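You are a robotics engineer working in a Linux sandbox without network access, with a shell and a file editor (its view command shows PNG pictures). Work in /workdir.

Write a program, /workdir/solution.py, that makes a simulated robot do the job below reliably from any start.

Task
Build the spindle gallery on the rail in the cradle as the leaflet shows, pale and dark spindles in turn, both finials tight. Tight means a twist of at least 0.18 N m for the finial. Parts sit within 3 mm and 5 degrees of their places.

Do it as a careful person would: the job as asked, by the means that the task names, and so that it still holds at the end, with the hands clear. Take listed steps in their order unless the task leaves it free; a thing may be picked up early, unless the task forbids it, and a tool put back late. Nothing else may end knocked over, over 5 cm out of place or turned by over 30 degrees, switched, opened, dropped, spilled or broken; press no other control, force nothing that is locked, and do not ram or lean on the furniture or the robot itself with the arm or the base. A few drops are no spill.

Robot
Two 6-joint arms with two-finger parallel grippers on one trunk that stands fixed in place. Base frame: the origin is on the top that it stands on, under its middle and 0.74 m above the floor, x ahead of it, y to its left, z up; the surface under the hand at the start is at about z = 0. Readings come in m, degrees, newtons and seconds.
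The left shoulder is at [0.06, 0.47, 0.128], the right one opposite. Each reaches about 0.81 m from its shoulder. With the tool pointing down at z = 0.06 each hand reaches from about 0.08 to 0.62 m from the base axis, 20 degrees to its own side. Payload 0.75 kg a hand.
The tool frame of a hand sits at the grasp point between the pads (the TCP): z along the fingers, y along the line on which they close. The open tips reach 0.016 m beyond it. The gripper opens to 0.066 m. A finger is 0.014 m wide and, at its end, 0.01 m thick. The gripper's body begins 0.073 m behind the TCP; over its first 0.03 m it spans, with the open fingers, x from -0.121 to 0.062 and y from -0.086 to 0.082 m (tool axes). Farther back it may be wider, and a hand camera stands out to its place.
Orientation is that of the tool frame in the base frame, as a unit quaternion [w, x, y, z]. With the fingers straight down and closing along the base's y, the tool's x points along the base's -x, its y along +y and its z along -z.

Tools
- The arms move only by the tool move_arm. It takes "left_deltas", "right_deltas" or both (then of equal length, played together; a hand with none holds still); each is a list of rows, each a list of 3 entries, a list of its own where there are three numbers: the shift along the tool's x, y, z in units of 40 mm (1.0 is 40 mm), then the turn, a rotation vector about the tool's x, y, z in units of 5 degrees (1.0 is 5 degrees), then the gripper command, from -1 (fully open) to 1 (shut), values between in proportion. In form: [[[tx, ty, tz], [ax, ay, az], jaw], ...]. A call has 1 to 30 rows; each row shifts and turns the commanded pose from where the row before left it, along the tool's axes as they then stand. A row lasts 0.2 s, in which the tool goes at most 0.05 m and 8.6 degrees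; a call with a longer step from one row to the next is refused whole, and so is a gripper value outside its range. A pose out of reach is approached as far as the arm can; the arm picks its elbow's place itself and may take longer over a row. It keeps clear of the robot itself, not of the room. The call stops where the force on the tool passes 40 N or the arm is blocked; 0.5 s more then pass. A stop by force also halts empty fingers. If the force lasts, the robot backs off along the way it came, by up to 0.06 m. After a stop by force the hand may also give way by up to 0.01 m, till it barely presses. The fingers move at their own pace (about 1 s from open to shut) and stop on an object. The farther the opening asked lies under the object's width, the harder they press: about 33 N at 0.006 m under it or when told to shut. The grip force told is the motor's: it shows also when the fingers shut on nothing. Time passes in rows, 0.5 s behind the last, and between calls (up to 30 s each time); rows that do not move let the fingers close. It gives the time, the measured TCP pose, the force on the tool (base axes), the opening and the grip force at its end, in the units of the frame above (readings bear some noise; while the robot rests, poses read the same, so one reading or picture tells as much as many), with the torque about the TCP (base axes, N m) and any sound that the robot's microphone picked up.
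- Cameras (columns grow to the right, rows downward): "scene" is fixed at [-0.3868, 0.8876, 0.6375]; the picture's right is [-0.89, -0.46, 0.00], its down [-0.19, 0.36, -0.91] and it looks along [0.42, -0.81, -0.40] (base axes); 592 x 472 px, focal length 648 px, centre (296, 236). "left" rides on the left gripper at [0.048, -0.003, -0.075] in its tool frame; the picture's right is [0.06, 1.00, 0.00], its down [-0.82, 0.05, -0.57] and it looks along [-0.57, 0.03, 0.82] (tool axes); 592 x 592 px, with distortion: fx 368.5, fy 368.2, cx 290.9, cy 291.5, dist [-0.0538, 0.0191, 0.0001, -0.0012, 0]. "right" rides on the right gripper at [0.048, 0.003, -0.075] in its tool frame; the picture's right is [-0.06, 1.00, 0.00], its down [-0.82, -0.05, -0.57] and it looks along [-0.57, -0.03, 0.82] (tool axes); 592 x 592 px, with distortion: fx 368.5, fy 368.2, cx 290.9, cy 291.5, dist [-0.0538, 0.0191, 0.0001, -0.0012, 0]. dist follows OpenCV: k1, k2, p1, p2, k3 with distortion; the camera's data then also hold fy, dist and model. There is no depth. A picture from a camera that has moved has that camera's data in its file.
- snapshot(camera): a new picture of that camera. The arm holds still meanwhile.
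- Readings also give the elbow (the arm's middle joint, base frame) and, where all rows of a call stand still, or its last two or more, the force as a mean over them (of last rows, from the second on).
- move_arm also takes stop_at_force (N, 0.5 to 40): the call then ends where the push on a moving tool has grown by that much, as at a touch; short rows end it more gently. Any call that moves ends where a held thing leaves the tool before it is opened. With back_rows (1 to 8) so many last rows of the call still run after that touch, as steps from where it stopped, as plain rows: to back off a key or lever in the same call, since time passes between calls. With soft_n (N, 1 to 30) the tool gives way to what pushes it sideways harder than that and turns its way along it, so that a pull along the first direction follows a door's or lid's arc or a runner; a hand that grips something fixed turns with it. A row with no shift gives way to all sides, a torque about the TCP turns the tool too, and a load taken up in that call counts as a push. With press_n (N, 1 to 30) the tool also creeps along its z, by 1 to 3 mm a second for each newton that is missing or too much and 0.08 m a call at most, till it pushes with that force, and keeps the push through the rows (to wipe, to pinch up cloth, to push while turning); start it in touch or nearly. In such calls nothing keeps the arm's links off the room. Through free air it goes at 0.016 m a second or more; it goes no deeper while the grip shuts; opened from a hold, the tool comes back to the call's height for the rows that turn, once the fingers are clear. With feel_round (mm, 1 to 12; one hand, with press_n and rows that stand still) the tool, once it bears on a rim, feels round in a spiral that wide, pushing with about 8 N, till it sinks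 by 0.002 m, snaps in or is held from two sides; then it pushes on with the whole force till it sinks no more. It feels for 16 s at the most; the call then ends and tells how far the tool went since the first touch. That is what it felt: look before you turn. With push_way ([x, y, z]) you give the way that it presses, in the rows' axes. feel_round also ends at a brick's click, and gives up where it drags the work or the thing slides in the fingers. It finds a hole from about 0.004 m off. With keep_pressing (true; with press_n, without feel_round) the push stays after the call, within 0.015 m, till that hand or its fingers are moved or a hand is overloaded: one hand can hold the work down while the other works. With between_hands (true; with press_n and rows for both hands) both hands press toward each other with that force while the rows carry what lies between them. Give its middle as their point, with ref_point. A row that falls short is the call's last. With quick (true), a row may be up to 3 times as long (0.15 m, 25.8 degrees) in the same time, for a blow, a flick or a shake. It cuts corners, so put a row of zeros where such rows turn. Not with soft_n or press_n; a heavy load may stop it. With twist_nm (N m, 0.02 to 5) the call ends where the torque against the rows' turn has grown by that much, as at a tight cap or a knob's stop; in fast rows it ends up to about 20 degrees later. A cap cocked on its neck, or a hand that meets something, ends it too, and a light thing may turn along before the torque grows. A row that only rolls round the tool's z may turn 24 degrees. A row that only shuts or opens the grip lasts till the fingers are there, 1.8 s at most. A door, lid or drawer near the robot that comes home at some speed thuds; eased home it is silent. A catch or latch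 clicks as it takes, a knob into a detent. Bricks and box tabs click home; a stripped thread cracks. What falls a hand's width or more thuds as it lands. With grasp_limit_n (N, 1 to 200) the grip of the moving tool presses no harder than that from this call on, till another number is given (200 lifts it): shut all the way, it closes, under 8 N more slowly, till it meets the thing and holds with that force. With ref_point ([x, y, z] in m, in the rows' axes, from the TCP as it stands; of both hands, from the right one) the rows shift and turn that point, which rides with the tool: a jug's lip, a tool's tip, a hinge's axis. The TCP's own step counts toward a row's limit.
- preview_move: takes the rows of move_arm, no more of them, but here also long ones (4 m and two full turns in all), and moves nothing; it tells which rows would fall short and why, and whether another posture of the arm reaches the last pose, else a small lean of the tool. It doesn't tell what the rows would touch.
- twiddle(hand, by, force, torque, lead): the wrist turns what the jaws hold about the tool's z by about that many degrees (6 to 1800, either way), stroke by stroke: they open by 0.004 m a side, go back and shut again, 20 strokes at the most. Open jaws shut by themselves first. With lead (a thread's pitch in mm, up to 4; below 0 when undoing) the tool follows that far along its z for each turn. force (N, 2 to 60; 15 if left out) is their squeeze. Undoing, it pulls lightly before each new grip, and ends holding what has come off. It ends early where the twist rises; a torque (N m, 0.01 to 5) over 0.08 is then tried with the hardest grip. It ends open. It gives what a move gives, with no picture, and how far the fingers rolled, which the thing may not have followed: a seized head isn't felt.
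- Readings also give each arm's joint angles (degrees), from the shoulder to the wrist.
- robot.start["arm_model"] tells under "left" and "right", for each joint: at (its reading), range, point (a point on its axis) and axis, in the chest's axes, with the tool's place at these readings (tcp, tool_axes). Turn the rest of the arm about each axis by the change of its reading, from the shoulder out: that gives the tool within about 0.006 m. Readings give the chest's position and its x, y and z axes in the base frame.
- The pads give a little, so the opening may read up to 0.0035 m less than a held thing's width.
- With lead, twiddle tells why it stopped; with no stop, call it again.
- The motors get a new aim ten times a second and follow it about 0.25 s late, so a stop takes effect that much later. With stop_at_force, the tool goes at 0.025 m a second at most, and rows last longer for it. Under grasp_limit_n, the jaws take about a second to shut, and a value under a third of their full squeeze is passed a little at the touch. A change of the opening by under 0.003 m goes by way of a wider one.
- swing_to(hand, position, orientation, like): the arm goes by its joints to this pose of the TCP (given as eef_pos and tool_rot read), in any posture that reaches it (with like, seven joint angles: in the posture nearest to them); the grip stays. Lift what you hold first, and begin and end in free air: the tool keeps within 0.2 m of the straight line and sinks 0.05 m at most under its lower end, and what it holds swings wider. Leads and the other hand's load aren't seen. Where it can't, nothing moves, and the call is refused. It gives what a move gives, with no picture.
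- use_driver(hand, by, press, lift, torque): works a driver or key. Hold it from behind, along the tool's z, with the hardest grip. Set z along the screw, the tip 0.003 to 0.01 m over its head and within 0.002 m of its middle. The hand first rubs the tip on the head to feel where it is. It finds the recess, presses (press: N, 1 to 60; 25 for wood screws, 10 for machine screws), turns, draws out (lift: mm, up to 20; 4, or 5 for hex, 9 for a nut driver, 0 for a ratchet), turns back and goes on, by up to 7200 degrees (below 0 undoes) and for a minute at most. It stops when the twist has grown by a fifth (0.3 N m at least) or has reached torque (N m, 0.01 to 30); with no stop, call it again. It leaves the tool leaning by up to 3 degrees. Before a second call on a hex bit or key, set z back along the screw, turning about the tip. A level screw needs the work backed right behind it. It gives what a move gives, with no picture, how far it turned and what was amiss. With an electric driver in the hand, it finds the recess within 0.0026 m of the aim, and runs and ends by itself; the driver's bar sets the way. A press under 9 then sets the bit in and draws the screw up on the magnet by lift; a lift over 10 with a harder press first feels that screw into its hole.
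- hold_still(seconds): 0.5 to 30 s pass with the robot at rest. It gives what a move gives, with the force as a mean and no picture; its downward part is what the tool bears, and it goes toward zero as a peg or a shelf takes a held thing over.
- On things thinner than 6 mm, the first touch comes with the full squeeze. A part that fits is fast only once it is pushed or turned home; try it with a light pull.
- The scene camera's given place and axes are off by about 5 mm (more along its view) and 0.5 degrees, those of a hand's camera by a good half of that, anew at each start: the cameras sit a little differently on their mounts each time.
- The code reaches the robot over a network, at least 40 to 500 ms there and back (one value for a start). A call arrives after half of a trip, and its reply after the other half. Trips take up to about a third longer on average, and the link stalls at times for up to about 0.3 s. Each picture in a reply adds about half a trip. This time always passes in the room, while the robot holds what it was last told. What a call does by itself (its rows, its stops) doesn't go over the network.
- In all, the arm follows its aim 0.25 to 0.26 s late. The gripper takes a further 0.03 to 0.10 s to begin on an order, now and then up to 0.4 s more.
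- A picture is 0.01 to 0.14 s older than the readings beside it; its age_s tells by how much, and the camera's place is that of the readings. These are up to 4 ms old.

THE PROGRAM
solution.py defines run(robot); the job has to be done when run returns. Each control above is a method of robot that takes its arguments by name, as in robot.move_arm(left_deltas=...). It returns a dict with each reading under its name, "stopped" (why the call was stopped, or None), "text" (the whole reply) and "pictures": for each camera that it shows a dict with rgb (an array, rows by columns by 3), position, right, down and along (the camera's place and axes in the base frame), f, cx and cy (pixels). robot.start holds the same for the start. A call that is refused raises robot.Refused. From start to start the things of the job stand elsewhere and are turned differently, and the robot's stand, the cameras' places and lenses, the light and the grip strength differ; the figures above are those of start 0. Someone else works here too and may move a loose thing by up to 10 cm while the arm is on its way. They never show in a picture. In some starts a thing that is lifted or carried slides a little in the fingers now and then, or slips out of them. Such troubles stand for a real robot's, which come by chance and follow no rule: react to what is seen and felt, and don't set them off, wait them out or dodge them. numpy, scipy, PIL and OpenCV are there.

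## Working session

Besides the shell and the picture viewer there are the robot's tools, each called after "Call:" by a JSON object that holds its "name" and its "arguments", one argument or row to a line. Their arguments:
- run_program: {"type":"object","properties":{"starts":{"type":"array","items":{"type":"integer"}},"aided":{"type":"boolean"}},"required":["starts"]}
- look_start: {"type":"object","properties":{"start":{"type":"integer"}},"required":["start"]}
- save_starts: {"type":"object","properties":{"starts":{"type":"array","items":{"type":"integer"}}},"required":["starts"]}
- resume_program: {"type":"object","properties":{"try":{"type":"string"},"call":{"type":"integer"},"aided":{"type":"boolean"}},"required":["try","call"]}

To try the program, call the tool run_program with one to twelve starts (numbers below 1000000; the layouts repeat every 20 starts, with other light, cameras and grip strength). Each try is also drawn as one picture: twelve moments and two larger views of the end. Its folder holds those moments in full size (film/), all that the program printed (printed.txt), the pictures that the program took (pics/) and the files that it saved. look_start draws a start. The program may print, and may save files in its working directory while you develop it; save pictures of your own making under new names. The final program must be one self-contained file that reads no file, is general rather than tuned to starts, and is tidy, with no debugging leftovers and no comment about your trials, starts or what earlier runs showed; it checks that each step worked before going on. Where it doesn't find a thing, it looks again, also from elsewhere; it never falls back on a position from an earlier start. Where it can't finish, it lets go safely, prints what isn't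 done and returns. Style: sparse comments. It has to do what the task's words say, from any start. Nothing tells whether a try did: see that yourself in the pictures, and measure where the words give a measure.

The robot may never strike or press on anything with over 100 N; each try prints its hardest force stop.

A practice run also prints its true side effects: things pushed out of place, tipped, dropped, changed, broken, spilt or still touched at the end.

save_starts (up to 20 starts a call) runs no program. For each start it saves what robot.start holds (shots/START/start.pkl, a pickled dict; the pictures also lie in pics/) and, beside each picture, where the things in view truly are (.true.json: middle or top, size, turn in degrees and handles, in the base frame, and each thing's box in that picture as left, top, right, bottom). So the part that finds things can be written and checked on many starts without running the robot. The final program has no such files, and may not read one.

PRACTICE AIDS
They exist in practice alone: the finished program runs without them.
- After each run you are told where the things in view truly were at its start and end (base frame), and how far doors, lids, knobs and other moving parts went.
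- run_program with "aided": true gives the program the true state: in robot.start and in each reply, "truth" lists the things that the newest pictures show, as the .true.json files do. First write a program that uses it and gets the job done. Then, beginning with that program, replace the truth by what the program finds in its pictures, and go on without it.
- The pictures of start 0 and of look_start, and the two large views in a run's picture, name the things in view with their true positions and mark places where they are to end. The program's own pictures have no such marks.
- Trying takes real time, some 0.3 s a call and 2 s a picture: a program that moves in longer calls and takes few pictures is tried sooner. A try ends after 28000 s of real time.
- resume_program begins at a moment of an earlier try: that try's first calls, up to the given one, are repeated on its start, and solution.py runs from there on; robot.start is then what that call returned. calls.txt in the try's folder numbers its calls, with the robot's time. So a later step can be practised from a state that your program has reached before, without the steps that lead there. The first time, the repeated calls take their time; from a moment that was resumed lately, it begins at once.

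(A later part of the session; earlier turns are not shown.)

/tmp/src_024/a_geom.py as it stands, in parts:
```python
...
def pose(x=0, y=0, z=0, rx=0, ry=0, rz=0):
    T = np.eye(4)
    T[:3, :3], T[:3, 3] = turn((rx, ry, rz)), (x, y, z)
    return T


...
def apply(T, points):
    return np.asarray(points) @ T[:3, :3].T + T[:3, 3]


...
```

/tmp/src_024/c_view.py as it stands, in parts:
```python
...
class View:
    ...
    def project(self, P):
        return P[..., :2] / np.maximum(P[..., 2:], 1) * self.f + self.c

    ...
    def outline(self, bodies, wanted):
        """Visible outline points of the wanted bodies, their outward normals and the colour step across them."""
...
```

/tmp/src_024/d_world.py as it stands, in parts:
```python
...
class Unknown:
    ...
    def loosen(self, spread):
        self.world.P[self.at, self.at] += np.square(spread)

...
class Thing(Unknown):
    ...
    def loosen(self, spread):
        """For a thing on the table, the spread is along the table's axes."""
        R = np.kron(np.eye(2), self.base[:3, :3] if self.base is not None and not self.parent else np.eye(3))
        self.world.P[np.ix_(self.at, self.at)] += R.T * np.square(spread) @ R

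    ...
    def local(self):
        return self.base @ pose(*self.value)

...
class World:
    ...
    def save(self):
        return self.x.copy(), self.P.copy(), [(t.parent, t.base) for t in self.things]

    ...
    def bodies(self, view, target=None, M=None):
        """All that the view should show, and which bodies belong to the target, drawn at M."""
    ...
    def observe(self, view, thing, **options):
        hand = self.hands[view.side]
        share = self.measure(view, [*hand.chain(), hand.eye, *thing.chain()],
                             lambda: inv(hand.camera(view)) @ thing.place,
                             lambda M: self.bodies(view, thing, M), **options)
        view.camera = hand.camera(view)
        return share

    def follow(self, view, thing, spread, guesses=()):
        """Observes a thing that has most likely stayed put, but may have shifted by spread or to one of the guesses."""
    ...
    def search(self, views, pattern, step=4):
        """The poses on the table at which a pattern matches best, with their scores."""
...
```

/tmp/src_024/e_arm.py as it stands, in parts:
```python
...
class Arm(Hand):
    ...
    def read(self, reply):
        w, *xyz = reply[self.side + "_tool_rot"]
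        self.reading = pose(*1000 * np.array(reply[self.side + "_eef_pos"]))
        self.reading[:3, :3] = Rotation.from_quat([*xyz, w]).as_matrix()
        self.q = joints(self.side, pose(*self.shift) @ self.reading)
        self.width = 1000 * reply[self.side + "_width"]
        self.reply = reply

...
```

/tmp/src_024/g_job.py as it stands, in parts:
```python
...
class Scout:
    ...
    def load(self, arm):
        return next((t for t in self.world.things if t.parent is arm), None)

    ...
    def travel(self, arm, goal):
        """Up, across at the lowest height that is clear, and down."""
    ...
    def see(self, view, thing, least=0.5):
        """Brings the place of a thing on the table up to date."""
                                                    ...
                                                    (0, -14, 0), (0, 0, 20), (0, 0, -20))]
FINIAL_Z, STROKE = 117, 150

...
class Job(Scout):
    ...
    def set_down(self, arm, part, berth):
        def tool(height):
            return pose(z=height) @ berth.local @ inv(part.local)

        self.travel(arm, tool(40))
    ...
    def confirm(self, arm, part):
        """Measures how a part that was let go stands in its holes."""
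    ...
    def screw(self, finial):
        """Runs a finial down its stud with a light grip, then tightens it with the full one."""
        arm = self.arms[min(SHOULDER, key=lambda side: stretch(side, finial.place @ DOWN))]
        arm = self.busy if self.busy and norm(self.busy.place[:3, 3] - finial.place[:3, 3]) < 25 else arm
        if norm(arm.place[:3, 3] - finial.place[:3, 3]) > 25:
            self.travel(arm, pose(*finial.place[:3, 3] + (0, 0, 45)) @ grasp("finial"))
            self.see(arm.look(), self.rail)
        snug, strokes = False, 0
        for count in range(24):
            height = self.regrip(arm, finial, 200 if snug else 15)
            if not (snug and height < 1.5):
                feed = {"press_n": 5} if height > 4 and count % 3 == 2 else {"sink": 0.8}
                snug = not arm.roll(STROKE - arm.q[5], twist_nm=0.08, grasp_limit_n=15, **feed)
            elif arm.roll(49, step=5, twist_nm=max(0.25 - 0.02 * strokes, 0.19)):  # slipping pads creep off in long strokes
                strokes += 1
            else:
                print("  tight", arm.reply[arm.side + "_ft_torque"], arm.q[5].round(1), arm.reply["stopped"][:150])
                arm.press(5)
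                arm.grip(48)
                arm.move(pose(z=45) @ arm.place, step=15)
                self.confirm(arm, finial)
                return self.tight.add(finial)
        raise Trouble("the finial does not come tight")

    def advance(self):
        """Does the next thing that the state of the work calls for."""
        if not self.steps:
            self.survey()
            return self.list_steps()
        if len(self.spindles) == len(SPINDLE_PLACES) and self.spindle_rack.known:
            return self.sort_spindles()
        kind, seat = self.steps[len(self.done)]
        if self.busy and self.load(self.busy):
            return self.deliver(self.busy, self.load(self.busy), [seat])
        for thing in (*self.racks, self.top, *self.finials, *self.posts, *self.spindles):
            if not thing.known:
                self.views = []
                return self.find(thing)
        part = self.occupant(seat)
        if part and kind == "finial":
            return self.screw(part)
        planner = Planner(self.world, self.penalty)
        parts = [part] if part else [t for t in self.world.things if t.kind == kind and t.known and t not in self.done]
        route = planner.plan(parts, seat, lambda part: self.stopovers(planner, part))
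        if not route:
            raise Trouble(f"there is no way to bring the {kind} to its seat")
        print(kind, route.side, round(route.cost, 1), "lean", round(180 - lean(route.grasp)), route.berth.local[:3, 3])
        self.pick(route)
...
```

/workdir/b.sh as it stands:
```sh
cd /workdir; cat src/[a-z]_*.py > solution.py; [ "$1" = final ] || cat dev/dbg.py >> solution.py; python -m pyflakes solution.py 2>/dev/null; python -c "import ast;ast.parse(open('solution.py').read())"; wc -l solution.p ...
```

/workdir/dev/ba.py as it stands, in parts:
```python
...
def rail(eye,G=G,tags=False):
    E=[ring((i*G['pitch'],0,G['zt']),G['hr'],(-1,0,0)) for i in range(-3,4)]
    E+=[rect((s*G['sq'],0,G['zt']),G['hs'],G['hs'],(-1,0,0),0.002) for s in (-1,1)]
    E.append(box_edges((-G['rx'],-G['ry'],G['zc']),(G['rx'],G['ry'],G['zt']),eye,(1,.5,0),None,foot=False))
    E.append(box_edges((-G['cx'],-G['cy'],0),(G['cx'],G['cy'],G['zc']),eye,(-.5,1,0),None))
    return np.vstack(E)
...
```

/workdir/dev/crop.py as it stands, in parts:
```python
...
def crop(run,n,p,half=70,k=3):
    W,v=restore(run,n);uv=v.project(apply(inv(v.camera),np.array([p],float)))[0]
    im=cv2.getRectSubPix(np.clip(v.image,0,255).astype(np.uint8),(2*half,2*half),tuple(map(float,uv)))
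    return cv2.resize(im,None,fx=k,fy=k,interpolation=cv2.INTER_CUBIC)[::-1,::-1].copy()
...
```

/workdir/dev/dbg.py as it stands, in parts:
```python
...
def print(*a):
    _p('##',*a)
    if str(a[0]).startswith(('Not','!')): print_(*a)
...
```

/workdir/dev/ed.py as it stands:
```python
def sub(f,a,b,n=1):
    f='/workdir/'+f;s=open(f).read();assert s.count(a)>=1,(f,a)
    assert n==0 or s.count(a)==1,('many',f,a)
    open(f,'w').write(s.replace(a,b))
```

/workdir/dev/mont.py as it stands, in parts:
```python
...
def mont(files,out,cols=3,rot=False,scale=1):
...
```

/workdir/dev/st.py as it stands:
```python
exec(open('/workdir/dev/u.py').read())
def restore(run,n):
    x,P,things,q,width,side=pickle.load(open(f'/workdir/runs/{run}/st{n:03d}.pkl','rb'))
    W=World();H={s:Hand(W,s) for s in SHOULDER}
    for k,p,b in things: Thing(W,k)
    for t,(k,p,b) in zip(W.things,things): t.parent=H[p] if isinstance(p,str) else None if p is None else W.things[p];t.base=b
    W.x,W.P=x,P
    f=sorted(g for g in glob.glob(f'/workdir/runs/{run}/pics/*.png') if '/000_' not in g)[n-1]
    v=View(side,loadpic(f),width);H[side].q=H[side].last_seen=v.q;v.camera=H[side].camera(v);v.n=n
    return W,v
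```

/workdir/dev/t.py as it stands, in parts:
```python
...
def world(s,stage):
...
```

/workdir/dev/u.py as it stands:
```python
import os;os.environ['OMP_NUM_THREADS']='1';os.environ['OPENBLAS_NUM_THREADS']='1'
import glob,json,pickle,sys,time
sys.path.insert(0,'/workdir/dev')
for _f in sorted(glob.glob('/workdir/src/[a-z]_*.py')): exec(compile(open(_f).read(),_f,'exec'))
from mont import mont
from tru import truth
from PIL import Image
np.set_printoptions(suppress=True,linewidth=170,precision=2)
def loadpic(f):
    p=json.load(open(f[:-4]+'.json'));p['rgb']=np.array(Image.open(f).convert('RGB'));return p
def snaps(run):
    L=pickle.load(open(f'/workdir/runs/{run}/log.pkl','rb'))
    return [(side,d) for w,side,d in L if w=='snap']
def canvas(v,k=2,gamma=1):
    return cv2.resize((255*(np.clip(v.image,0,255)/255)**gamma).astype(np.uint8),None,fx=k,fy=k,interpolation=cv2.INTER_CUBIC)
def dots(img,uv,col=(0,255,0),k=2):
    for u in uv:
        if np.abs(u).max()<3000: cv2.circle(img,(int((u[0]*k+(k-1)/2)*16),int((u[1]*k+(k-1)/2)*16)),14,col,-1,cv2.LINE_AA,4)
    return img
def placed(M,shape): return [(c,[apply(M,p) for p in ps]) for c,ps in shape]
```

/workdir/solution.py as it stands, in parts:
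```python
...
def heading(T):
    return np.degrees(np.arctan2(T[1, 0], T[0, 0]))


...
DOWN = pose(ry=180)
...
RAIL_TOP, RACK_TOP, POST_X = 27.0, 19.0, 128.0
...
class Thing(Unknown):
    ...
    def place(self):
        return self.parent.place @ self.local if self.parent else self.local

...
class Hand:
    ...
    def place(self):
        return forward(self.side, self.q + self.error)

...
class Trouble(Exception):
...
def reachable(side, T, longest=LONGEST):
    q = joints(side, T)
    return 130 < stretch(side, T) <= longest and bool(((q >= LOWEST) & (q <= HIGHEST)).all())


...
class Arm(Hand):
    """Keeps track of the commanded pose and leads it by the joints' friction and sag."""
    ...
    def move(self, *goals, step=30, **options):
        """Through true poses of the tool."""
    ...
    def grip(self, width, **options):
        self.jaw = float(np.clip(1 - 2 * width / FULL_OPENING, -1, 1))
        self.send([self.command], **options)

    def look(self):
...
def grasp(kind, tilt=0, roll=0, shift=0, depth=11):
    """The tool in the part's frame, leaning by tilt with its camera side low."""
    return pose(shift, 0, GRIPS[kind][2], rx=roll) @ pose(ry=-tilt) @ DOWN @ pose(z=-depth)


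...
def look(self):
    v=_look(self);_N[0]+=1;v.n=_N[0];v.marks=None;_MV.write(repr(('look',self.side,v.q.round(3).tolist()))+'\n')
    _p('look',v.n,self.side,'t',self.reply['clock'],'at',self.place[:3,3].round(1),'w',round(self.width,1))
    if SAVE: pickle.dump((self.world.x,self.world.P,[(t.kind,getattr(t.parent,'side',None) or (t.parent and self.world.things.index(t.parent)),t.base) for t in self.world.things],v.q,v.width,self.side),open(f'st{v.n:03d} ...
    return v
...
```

```bash
cd /workdir; grep -v "   fit" runs/025_start132/dbg.txt | head -52 | cut -c1-170; ls runs/025_start132/film; python - <<'EOF'
from PIL import Image
import glob
d='runs/025_start132/'
F=sorted(glob.glob(d+'film/*.png'))
M=Image.new('RGB',(1500,1000))
for i,f in enumerate(F[:12]): M.paste(Image.open(f).convert('RGB').crop((130,130,430,310)).resize((500,250),Image.LANCZOS),(i%3*500,i//3*250))
M.save('/tmp/m.png')
EOF
```

```text
   send l 10  -> [157.7  20.9 308.9] F [-2.3, 8.8, -6.5] w 47.2 
   send l 1  -> [157.9  19.5 306. ] F [0.8, -1.4, 2.5] w 66.1 
look 501 left t 696.0 at [156.8  19.6 306. ] w 66.1
   send l 3  -> [115.3  12.7 304.5] F [0.5, -2.1, 2.4] w 66.1 
look 502 left t 699.0 at [114.7  11.9 303.5] w 66.1
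## finial right 20.9 lean 20 [100.   0.  18.]
   send l 16  -> [299.  472.  293.4] F [4.2, -0.6, 3.4] w 66.1 
   send r 22  -> [ 464.3 -294.3  143.4] F [0.3, -0.4, 2.0] w 41.6 
   send r 1  -> [ 464.1 -294.   142. ] F [1.3, -0.8, 2.4] w 47.5 
look 503 right t 722.9 at [ 465.  -293.8  141.6] w 47.5
   send r 7  -> [ 465.3 -290.4   62.7] F [1.4, -0.3, 2.2] w 47.5 
look 504 right t 725.4 at [ 465.5 -290.2   61.9] w 47.5
   send r 2  -> [ 465.9 -289.8   41.5] F [1.7, 0.0, 2.1] w 47.5 
look 505 right t 727.0 at [ 465.7 -289.9   40.9] w 47.5
   send r 1  -> [ 464.2 -290.    30.7] F [0.2, -0.6, 2.0] w 47.5 
look 506 right t 728.4 at [ 464.8 -290.    30.9] w 47.5
   send r 1 {'grasp_limit_n': 200} -> [ 464.2 -289.9   28.4] F [-2.3, -1.6, 3.3] w 26.7 
   send r 3  -> [ 464.9 -289.5   44.9] F [0.3, 0.3, -3.3] w 26.7 
   send r 3  -> [ 465.9 -288.9   81.3] F [-0.1, -0.1, -3.3] w 26.7 
look 507 right t 732.7 at [ 466.  -288.8   81.6] w 26.7
   send r 34  -> [103.9   3.   65.5] F [-0.6, -0.4, 1.6] w 26.7 
look 508 right t 743.5 at [104.3   2.8  64.2] w 26.7
   send r 3  -> [103.    4.3  39.5] F [1.2, 0.7, 2.7] w 26.7 
   send r 16 {'stop_at_force': 12} -> [102.4   3.7  28.1] F [0.7, -2.6, -1.0] w 26.7 stopped in row 13 (right hand): the force on the tool changed by as much as was asked
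   send r 1  -> [102.2   2.7  30.6] F [-0.9, -7.2, -0.1] w 41.5 
   send r 4  -> [101.8   4.8  81. ] F [0.7, -0.6, -4.5] w 41.5 
look 509 right t 751.4 at [101.7   4.9  81.5] w 41.5
## finial right 3.7 lean 0 [-128.    0.  117.]
   send r 19  -> [ 98.5   0.7 155.1] F [0.0, 0.8, 1.9] w 41.5 
   send r 1  -> [ 98.5   0.7 153. ] F [0.1, 2.2, 2.5] w 47.3 
look 510 right t 758.5 at [ 98.7   0.4 153.8] w 47.3
   send r 8  -> [100.7  -1.7  63.8] F [0.7, -3.2, 0.2] w 47.3 
look 511 right t 761.4 at [100.9  -1.6  63.6] w 47.3
   send r 2  -> [99.8 -0.8 43.7] F [-0.3, 0.1, 3.0] w 47.3 
look 512 right t 763.1 at [99.9 -0.9 43.4] w 47.3
   send r 2  -> [100.4  -0.7  31.5] F [-1.0, 1.5, 2.4] w 47.3 
look 513 right t 764.8 at [100.6  -0.4  31.6] w 47.3
   send r 1 {'grasp_limit_n': 200} -> [100.5  -1.5  28.8] F [-1.2, 1.4, 6.5] w 26.3 
   send r 3  -> [100.6  -1.4  46.3] F [-0.2, 0.7, -3.9] w 26.3 
   send r 3  -> [100.6  -1.9  83.6] F [-0.1, 0.6, -3.9] w 26.3 
look 514 right t 769.1 at [100.7  -2.   84.3] w 26.3
   send r 45  -> [ 234.3 -216.1  162.5] F [-0.2, -0.2, 2.3] w 26.3 
look 515 right t 780.7 at [ 234.2 -216.1  163.1] w 26.3
   send r 2  -> [ 234.6 -216.4  148. ] F [0.0, 1.1, 2.5] w 26.3 
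look 516 right t 782.7 at [ 234.6 -216.4  147.2] w 26.3
##   hover [[-0.1, 0.1, 19.0]]
   send r 1  -> [ 234.8 -216.1  143.8] F [1.1, 0.1, 2.0] w 26.3 
look 517 right t 785.0 at [ 234.5 -216.3  144.1] w 26.3
##   hover [[0.3, 0.0, 15.8]]
   send r 16 {'stop_at_force': 14} -> [ 234.6 -216.3  131.7] F [-1.0, -2.4, -2.5] w 26.3 stopped in row 13 (right hand): the force on the tool changed by as much as was a
look 518 right t 789.5 at [ 234.6 -216.6  132.2] w 26.3
##   pushed [[0.0, -0.2, 4.2]] False
00_0s.png
01_28s.png
02_92s.png
03_124s.png
04_160s.png
05_232s.png
06_293s.png
07_408s.png
08_507s.png
09_631s.png
10_888s.png
11_942s.png
```

View /tmp/m.png

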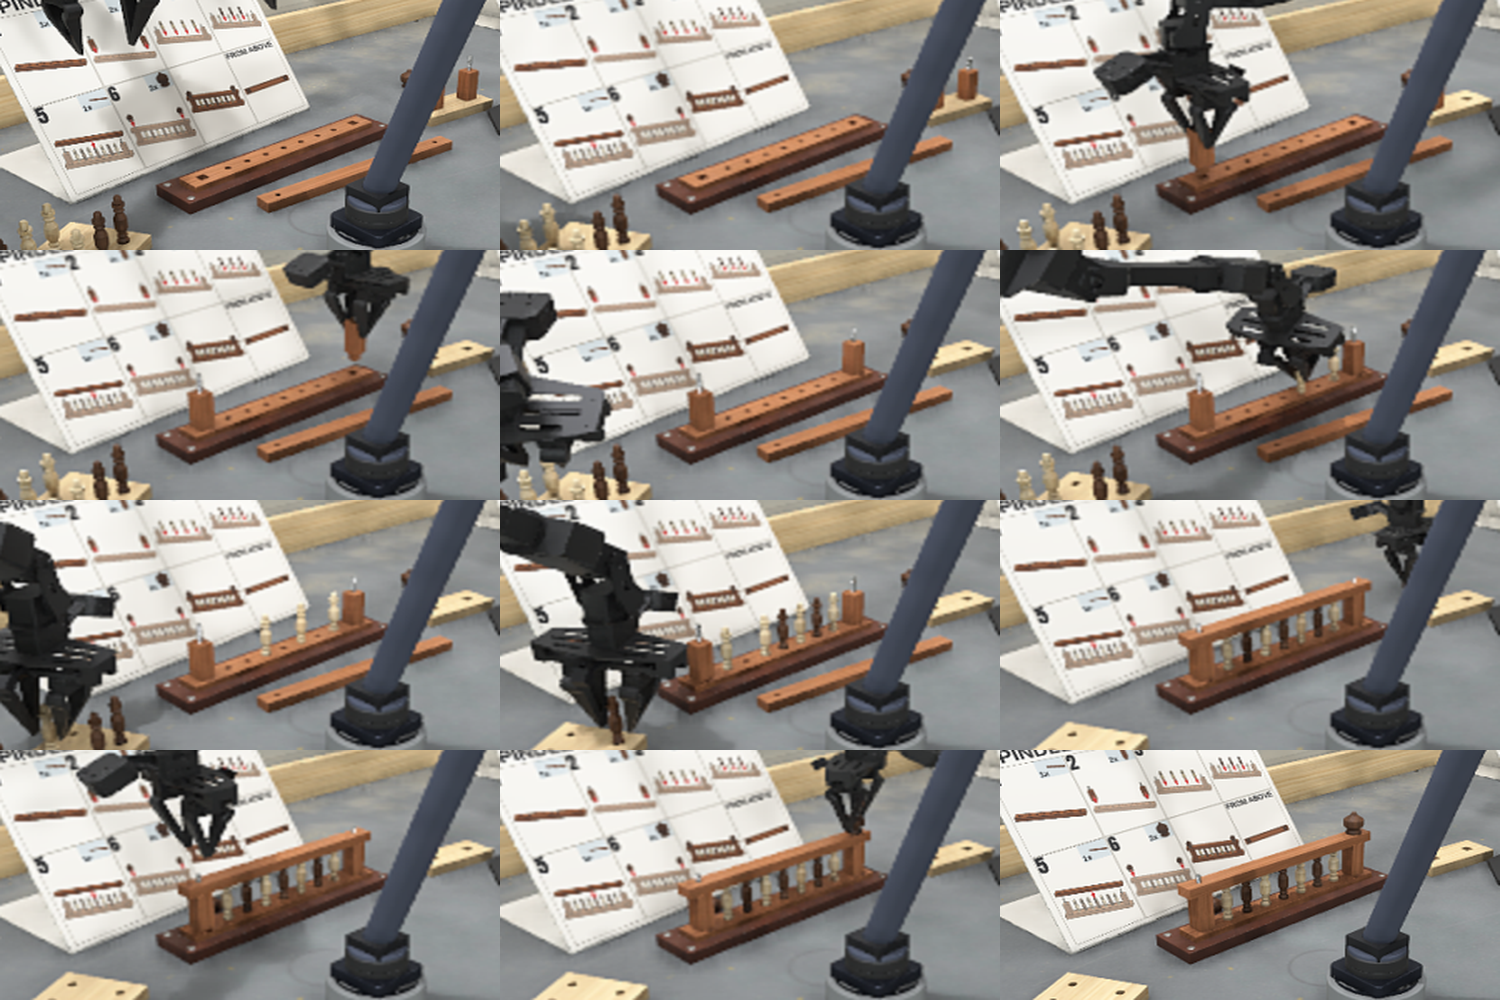

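```bash
cd /workdir; cat > /tmp/t2.py <<'EOF'
exec(open('/workdir/dev/st.py').read())
import re
for d in sorted(glob.glob('runs/024_*')):
    t=open(d+'/dbg.txt').read();run=d[5:]
    for seg in re.split(r'(?=## finial (?:left|right))',t)[1:]:
        if 'tight' not in seg: continue
        ns=[int(n) for n in re.findall(r'fit (\d+) finial [^\n]*\n(?:## ! sh[^\n]*\n)?##   finial at [^\n]*\n   send . 1 \{',seg)]
        out=[]
        for n in ns:
            x,P,things,q,width,side=pickle.load(open(f'{d}/st{n+1:03d}.pkl','rb'))
            c=[i for i,(k,p,b) in enumerate(things) if k=='finial' and p==0]
            sgn=float(re.search(r'\[ *(-?\d+)',[l for l in seg.split('\n') if l.startswith('## finial')][0])[1])
            i=[i for i in c if things[i][2][0,3]*sgn>0][0]
            L=things[i][2]@pose(*x[36+6*i:42+6*i]);s=np.sign(sgn)
            out.append('%4.1f,%4.1f'%((L[0,3]-sgn)*s,L[1,3]*s))
        print(run[9:],seg[10],' | '.join(out))
EOF
python /tmp/t2.py
cat > /tmp/t3.py <<'EOF'
exec(open('/workdir/dev/st.py').read())
for run,n in (('024_start132',156),('024_start132',157),('024_start132',158)):
    W,v=restore(run,n);rail,top=W.things[0],W.things[4]
    print(W.observe(v,rail,least=.55))
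    e=np.sign(W.things[-2].local[0,3]) if W.things[-2].parent else np.sign(W.things[-1].local[0,3])
    G=[pose(z=h/2,ry=s*np.degrees(h/256)) for h in (6,13) for s in (1,-1)]
    top.loosen((.5,.2,1,.2,.4,.1))
    s=W.follow(v,top,(2,.5,2,.5,.8,.2),G)
    print(n,s,apply(top.local,[(-128,0,0),(128,0,0)]).round(1).tolist())
EOF
python /tmp/t3.py
```

```text
122 l  0.2,-0.0 |  0.4,-0.0 |  0.6,-0.0 |  0.7,-0.0 |  0.8,-0.1 |  0.9,-0.1 |  1.0,-0.1 |  1.1,-0.0
122 r  0.4,-1.2 |  0.6,-1.7 |  0.5,-1.5 |  0.6,-1.4 |  0.6,-1.3 |  0.1,-1.3 | -0.1,-1.3 |  0.1,-1.2
132 l  0.2,-0.0 |  0.4, 0.1 |  0.6, 0.1 |  0.7, 0.1 |  0.9,-0.0 |  1.1,-0.0 |  1.2,-0.0 |  1.4,-0.1
133 l  0.2, 0.1 |  0.4, 0.1 |  0.7, 0.2 |  0.8, 0.2 |  1.0, 0.1 |  1.1, 0.1 |  1.3, 0.1 |  1.4, 0.0
133 r  0.3,-0.3 |  0.5,-0.5 |  0.6,-0.6 |  0.6,-0.7 |  0.6,-0.8 |  0.5,-0.8 |  0.6,-0.8 |  0.8,-1.0
134 l  0.3,-0.0 |  0.3,-0.2 |  0.5,-0.2 |  0.5,-0.2 |  0.6,-0.2 |  0.8,-0.3 |  0.9,-0.3 |  1.1,-0.2
134 r  0.0,-0.3 |  0.0,-0.3 |  0.1,-0.3 |  0.2,-0.3 |  0.3,-0.2 |  0.3,-0.2 |  0.3,-0.3 |  0.7,-0.2
135 l  0.2,-0.1 |  0.3,-0.1 |  0.4,-0.2 |  0.6,-0.2 |  0.8,-0.2 |  0.9,-0.2 |  1.1,-0.2 |  1.3,-0.2
135 r  0.1,-0.5 |  0.1,-0.4 |  0.1,-0.5 |  0.2,-0.5 |  0.1,-0.6 |  0.0,-0.8 |  0.0,-0.7 |  0.6,-0.9
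136 l  0.1,-0.2 |  0.4, 0.1 |  0.5, 0.1 |  0.7, 0.1 |  0.8, 0.1 |  0.9, 0.0 |  1.0, 0.0 |  1.2,-0.1
136 r  0.1,-0.4 |  0.1,-0.6 |  0.3,-0.6 |  0.4,-0.7 |  0.3,-0.7 |  0.3,-0.7 |  0.2,-0.7 |  0.2,-0.6
137 l  0.1,-0.2 |  0.3,-0.2 |  0.4,-0.3 |  0.6,-0.2 |  0.7,-0.3 |  0.8,-0.3 |  1.1,-0.3 |  1.2,-0.3
137 r  0.1,-0.4 |  0.2,-0.6 |  0.2,-0.8 |  0.3,-0.8 |  0.2,-0.9 |  0.2,-0.9 |  0.1,-0.9 |  0.2,-0.8
138 l  0.2,-0.0 |  0.3, 0.0 |  0.5,-0.0 |  0.7,-0.1 |  0.8,-0.1 |  1.0,-0.1 |  1.1,-0.1 |  1.2,-0.2
138 r  0.2,-0.4 |  0.3,-1.4 |  0.4,-1.8 |  0.3,-1.3 |  0.2,-1.1 |  0.2,-1.0 |  0.2,-0.9 |  0.4,-0.8
139 l  0.1,-0.0 |  0.2,-0.0 |  0.3,-0.0 |  0.4,-0.0 |  0.5,-0.0 |  0.6,-0.0 |  0.7,-0.0 |  0.7, 0.0
139 r  0.3,-0.8 |  0.5,-1.1 |  0.8,-1.3 |  0.7,-1.1 |  0.5,-1.0 |  0.5,-1.0 |  0.5,-1.0 |  0.8,-1.0
140 l  0.2,-0.0 |  0.3,-0.0 |  0.4,-0.0 |  0.6,-0.0 |  0.7,-0.1 |  0.8,-0.1 |  1.0,-0.0 |  1.1,-0.1
140 r  0.1,-0.3 |  0.2,-0.5 |  0.1,-0.6 |  0.2,-0.7 |  0.3,-0.7 |  0.1,-0.8 | -0.0,-0.8 |  0.2,-0.7
146 l  0.3,-0.2 |  0.4,-0.2 |  0.6,-0.2 |  0.7,-0.3 |  0.8,-0.2 |  1.0,-0.3 |  1.1,-0.2 |  1.2,-0.3
146 r  0.1,-0.3 |  0.3,-0.1 |  0.3,-0.1 |  0.3,-0.3 |  0.4,-0.3 |  0.4,-0.3 |  0.4,-0.4 |  0.7,-0.4
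151 r  0.0, 0.0 | -0.1, 0.0 | -0.2,-0.1 | -0.2,-0.0 | -0.2,-0.0 | -0.2,-0.0 | -0.3,-0.1 | -0.5,-0.0
151 r  0.2,-0.2 |  0.2,-0.3 |  0.3,-0.4 |  0.3,-0.4 |  0.3,-0.4 |  0.3,-0.5 |  0.3,-0.4 |  0.4,-0.3
0.7965116279069767
156 0.5658914728682171 [[-128.4, -0.1, 91.3], [127.6, 0.3, 92.7]]
0.7322175732217573
157 0.8872549019607843 [[-127.6, -0.4, 91.6], [128.4, -0.1, 90.5]]
0.7682403433476395
158 0.8706467661691543 [[-127.6, -0.3, 91.3], [128.4, -0.1, 90.4]]
```

```bash
cd /workdir; cat >> /tmp/t3.py <<'EOF'
ims=[]
for n in (157,162):
    W,v=restore('024_start132',n);rail,top=W.things[0],W.things[4]
    W.observe(v,rail,least=.55)
    M=inv(v.camera)@top.place;P,N,st=v.outline(*W.bodies(v,top,M))
    im=dots(canvas(v,3),v.project(P),k=3)[::-1,::-1]
    ims.append(im[1000:1650].copy())
mont(ims,'/tmp/m.png',1,False,0.85)
EOF
python /tmp/t3.py >/dev/null
```

```text
(no output)
```

View /tmp/m.png

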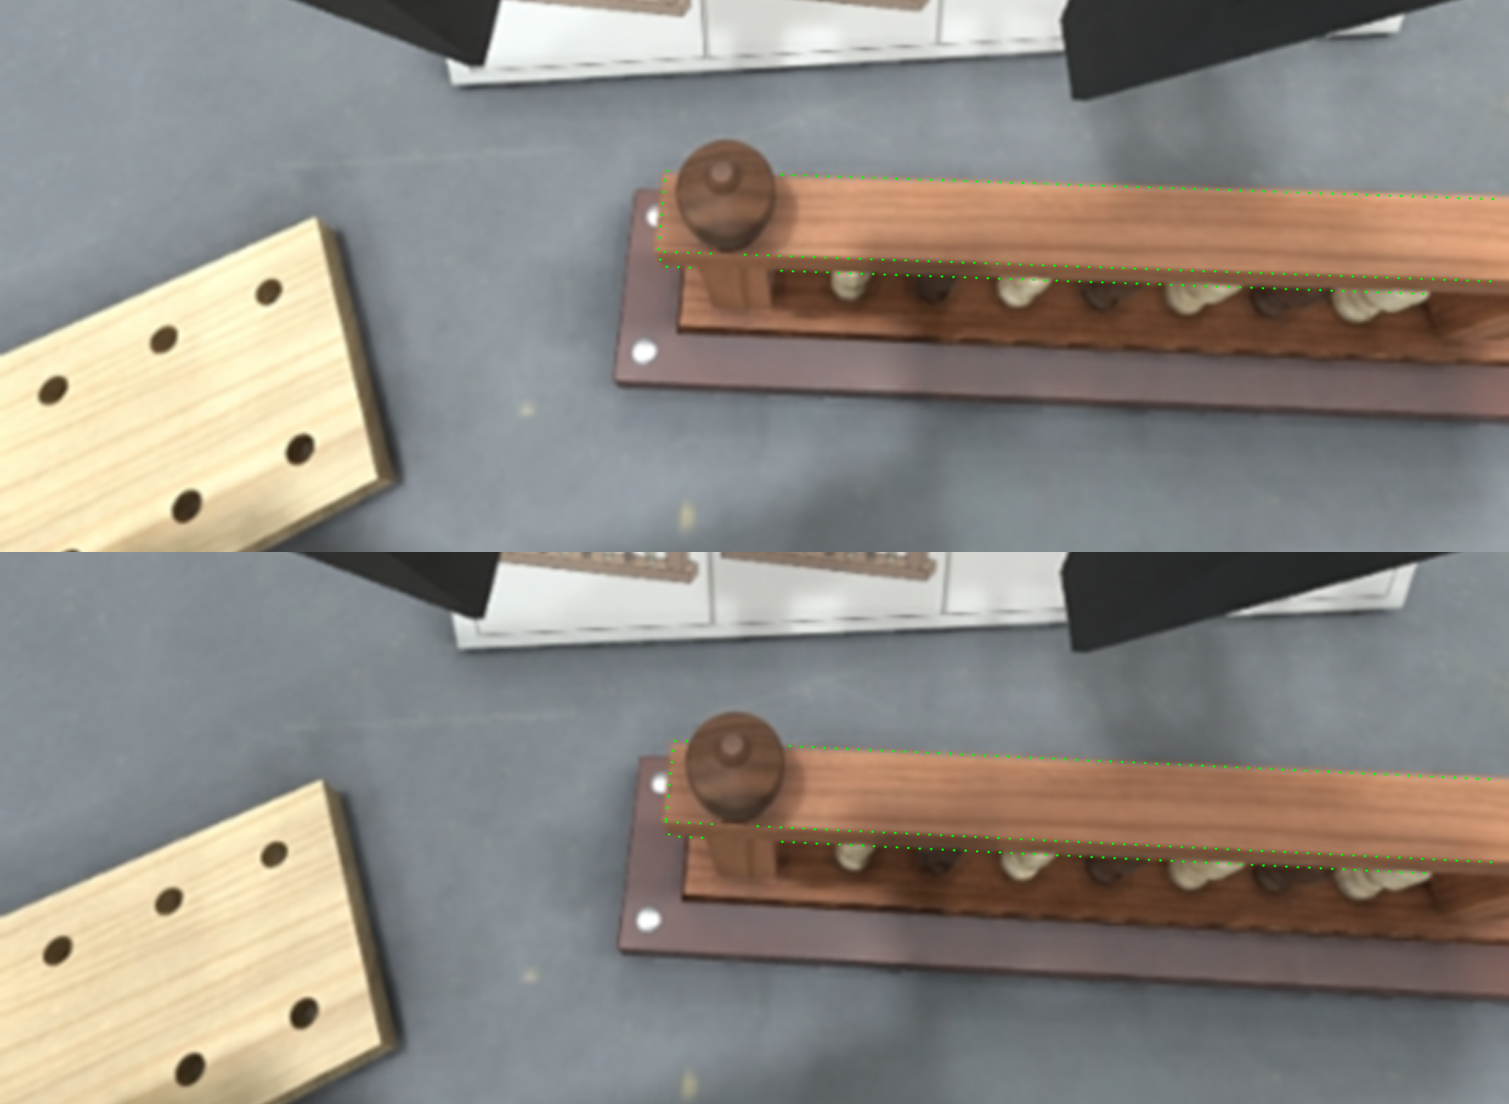

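```bash
cd /workdir; cat > dev/s3.py <<'EOF'
import sys,re,glob
for r in sys.argv[1:]:
  for d in sorted(glob.glob(f'runs/{r}_*')):
    t=open(d+'/dbg.txt').read();out=[]
    for seg in re.split(r'(?=## finial (?:left|right))',t)[1:]:
        if 'tight' not in seg: continue
        i=seg.index('the torque grew')
        a=re.findall(r'fit \d+ rail +([\d.]+|None)',seg[:i])[-2:];b=re.findall(r'fit \d+ rail +([\d.]+|None)',seg[i:])
        q=re.findall(r'q5 (-?[\d.]+)[^\n]*torque grew',seg)
        F=re.search(r'F (\[[^\]]*\])[^\n]*torque grew',seg)[1]
        out.append(f"{seg[10]} {' '.join(a)} > {' '.join(b[:5])} q{q[0]}")
    print(d[5:8],d.split('start')[1],' | '.join(out))
EOF
python dev/s3.py 018 022 024; grep -h "torque grew" runs/024_start132/moves.txt runs/024_start132/calls.txt | head -3
```

```text
018 112 l 0.94 0.96 > 0.95 0.96 0.97 0.85 q113.6
018 113 l 0.97 0.95 > 0.95 0.97 0.88 q127.3 | r 0.69 0.73 > 0.63 0.77 q41.0
018 114 
018 115 l 0.96 0.99 > 0.97 0.97 0.96 0.9 q111.8 | r 0.68 0.75 > 0.47 0.8 0.82 0.83 0.77 q48.9
018 116 
018 117 l 0.89 0.93 > 0.91 0.9 q101.1 | r 0.65 0.68 > 0.72 0.68 0.74 0.77 q53.5
018 118 l 0.97 0.97 > 0.95 0.96 0.96 0.9 q113.8 | r 0.63 0.72 > 0.71 0.72 0.71 0.86 q55.4
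018 119 l 0.92 0.95 > 0.96 0.95 0.95 0.92 q121.6 | r 0.63 0.68 > 0.59 0.69 q46.3
018 126 l 0.93 0.95 > 0.93 0.91 q117.5 | r 0.73 0.81 > 0.81 0.78 q60.7
018 131 r 0.79 0.79 > 0.85 0.81 0.81 0.82 q71.5 | r 0.69 0.74 > 0.69 0.77 q56.7
022 112 l 0.98 0.97 > 0.94 0.97 0.95 0.89 q105.2 | r 0.79 0.75 > 0.74 0.73 0.7 0.81 q36.8
022 114 l 0.97 0.95 > 0.93 0.95 0.96 0.7 q102.3 | r 0.75 0.69 > 0.82 0.8 0.76 0.72 q56.5
022 116 l 0.95 0.92 > 0.96 0.96 0.93 0.84 q101.7 | r 0.83 0.7 > 0.81 0.79 0.77 0.75 q52.6
022 120 l 0.9 0.92 > 0.8 0.97 0.95 0.68 q103.4
022 121 l 0.96 0.93 > 0.93 0.93 0.93 0.68 q113.2 | r 0.78 0.73 > 0.75 0.73 0.75 0.76 q36.2
022 123 l 0.94 0.93 > 0.96 0.96 0.96 0.72 q106.1 | r 0.8 0.71 > 0.74 0.76 0.73 0.85 q23.5
022 124 l 0.94 0.94 > 0.97 0.96 0.89 0.85 q119.9 | r 0.67 0.68 > 0.72 0.73 0.74 0.8 q59.4
022 125 l 0.98 0.97 > 0.91 0.98 0.98 0.85 q111.7 | r 0.73 0.74 > 0.75 0.75 0.74 0.75 q71.6
022 127 l 0.86 0.9 > 0.86 0.85 0.87 0.84 q104.1 | r 0.69 0.66 > 0.77 0.77 0.73 0.81 q42.8
022 128 l 0.96 0.97 > 0.99 0.95 0.99 0.94 q117.2 | r 0.78 0.74 > 0.81 0.8 0.79 0.83 q65.8
022 129 l 0.89 0.91 > 0.87 0.92 0.92 0.91 q116.3 | r 0.75 0.71 > 0.71 0.73 0.72 0.81 q12.7
022 130 l 0.95 0.97 > 0.97 0.96 0.98 0.94 q105.6 | r 0.79 0.69 > 0.67 0.71 0.72 0.78 q78.3
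024 122 l 0.96 0.97 > 0.98 0.97 0.96 0.84 q113.9 | r 0.67 0.73 > 0.69 0.72 0.72 0.8 q80.5
024 132 l 0.98 0.96 > 0.43 0.87 0.95 0.94 0.8 q109.2
024 133 l 0.97 0.98 > 0.98 0.98 0.98 0.91 q116.8 | r 0.7 0.68 > 0.68 0.71 0.69 0.79 q122.8
024 134 l 0.97 0.97 > 0.94 0.95 0.96 0.88 q104.5 | r 0.72 0.72 > 0.73 0.73 0.72 0.73 q39.3
024 135 l 0.97 0.96 > 0.93 0.96 0.97 0.82 q118.2 | r 0.79 0.76 > 0.64 0.72 0.72 0.62 q49.0
024 136 l 0.95 0.94 > 0.96 0.96 0.96 0.87 q104.8 | r 0.79 0.8 > 0.75 0.76 0.77 0.84 q67.8
024 137 l 0.95 0.97 > 0.98 0.97 0.95 0.78 q104.2 | r 0.76 0.69 > 0.82 0.79 0.73 0.75 q56.1
024 138 l 0.97 0.99 > 0.91 0.98 0.97 0.95 q108.4 | r 0.76 0.69 > 0.7 0.73 0.73 0.77 q79.8
024 139 l 0.96 0.88 > 0.96 0.91 0.84 0.93 q121.2 | r 0.64 0.69 > 0.71 0.73 0.72 0.85 q35.6
024 140 l 0.91 0.88 > 0.92 0.96 0.94 0.73 q99.0 | r 0.73 0.71 > 0.77 0.77 0.75 0.85 q51.6
024 146 l 0.94 0.94 > 0.91 0.94 0.93 0.9 q107.3 | r 0.79 0.74 > 0.82 0.78 0.81 0.79 q49.8
024 151 r 0.8 0.78 > 0.82 0.83 0.81 0.75 q63.8 | r 0.8 0.78 > 0.78 0.78 0.78 0.78 q50.0
```

```bash
cd /workdir; cat > /tmp/p4.py <<'EOF'
exec(open('/workdir/dev/ed.py').read())
G='src/g_job.py'
# aim of the screwing hand
sub(G,'''        def tool(height):
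            return pose(*finial.place[:3, 3] + (0, 0, height), rz=heading(arm.place @ DOWN)) @ grasp("finial")
''','''        def tool(height):  # a post that leans outward would lift the top rail's far end once the finial is snug
            middle = apply(self.rail.place, (np.copysign(POST_X - 0.5, finial.local[0, 3]), 0, finial.local[2, 3] + height))
            return pose(*middle, rz=heading(arm.place @ DOWN)) @ grasp("finial")
''')
sub(G,'''                self.confirm(arm, finial)
                return self.tight.add(finial)
        raise Trouble("the finial does not come tight")
''','''                self.confirm(arm, finial)
                self.press_home(arm, finial)
                return self.tight.add(finial)
        raise Trouble("the finial does not come tight")

    def press_home(self, arm, finial):
        """Feels with the fingertips that the top rail is still down, and presses it down if it is not."""
        def tool(x, height):
            spot = apply(self.rail.place, (x * np.sign(finial.local[0, 3]), 0, TOP_RAIL_TOP + FINGERTIP + height))
            return pose(*spot, rz=heading(arm.place @ DOWN)) @ DOWN

        x = next((x for x in (0, 20, 40, 60) if reachable(arm.side, tool(x, 25), 575)), 80)
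        arm.grip(4)
        self.travel(arm, tool(x, 40))
        for nudge in (0, -3, 3):
            self.see(arm.look(), self.rail, 0)
            arm.move(tool(x, 10), step=10)
            arm.move(tool(x + nudge, -6), step=1.5, stop_at_force=14)
            arm.press(6)
            self.see(arm.look(), self.rail, 0)
            height = arm.place[2, 3] - tool(x, 0)[2, 3]
            print("  top rail felt at", x, height.round(1), (inv(self.rail.place) @ arm.place)[:2, 3].round(1))
            arm.move(tool(x, 25), step=15)
            if height < 2:
                return
        raise Trouble("the top rail does not go down")
''')
sub(G,'FINIAL_Z, STROKE = 117, 150','FINIAL_Z, TOP_RAIL_TOP, FINGERTIP, STROKE = 117, 99, 17, 150')
EOF
python /tmp/p4.py; cat > /tmp/r2.py <<'EOF'

# ---- practice only: tips the post on purpose, to rehearse a lifted top rail
import random
_pr=Arm.press;ST={'arm':0}
def shot(arm,name):
    p=arm.robot.snapshot(camera='scene')['pictures']['scene'];cv2.imwrite(f'sc_{_N[0]:03d}_{name}.png',p['rgb'][:,:,::-1])
_roll2=Arm.roll
def roll(self,d,*a,**o):
    r=_roll2(self,d,*a,**o);ST['arm']=(d==49 and not r);return r
Arm.roll=roll
def press(self,f):
    if ST['arm']:
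        ST['arm']=0;rail=self.world.things[0].place;out=rail[:3,0]*np.sign((inv(rail)@self.place)[0,3]);d=random.Random(os.urandom(8)).choice((4.5,5.5,6.5))
        p0=self.place[:3,3];self.move(pose(*d*out+(0,0,1))@self.place,step=2);print('! tipped by',d,(self.place[:3,3]-p0).round(1));shot(self,'tipped')
    else: _pr(self,f)
Arm.press=press
_ph=Job.press_home
def press_home(self,arm,f):
    shot(arm,'before')
    try: _ph(self,arm,f)
    finally: shot(arm,'after')
Job.press_home=press_home
EOF
sh b.sh; cat /tmp/r2.py >> solution.py
```

```text
1660 solution.py
```

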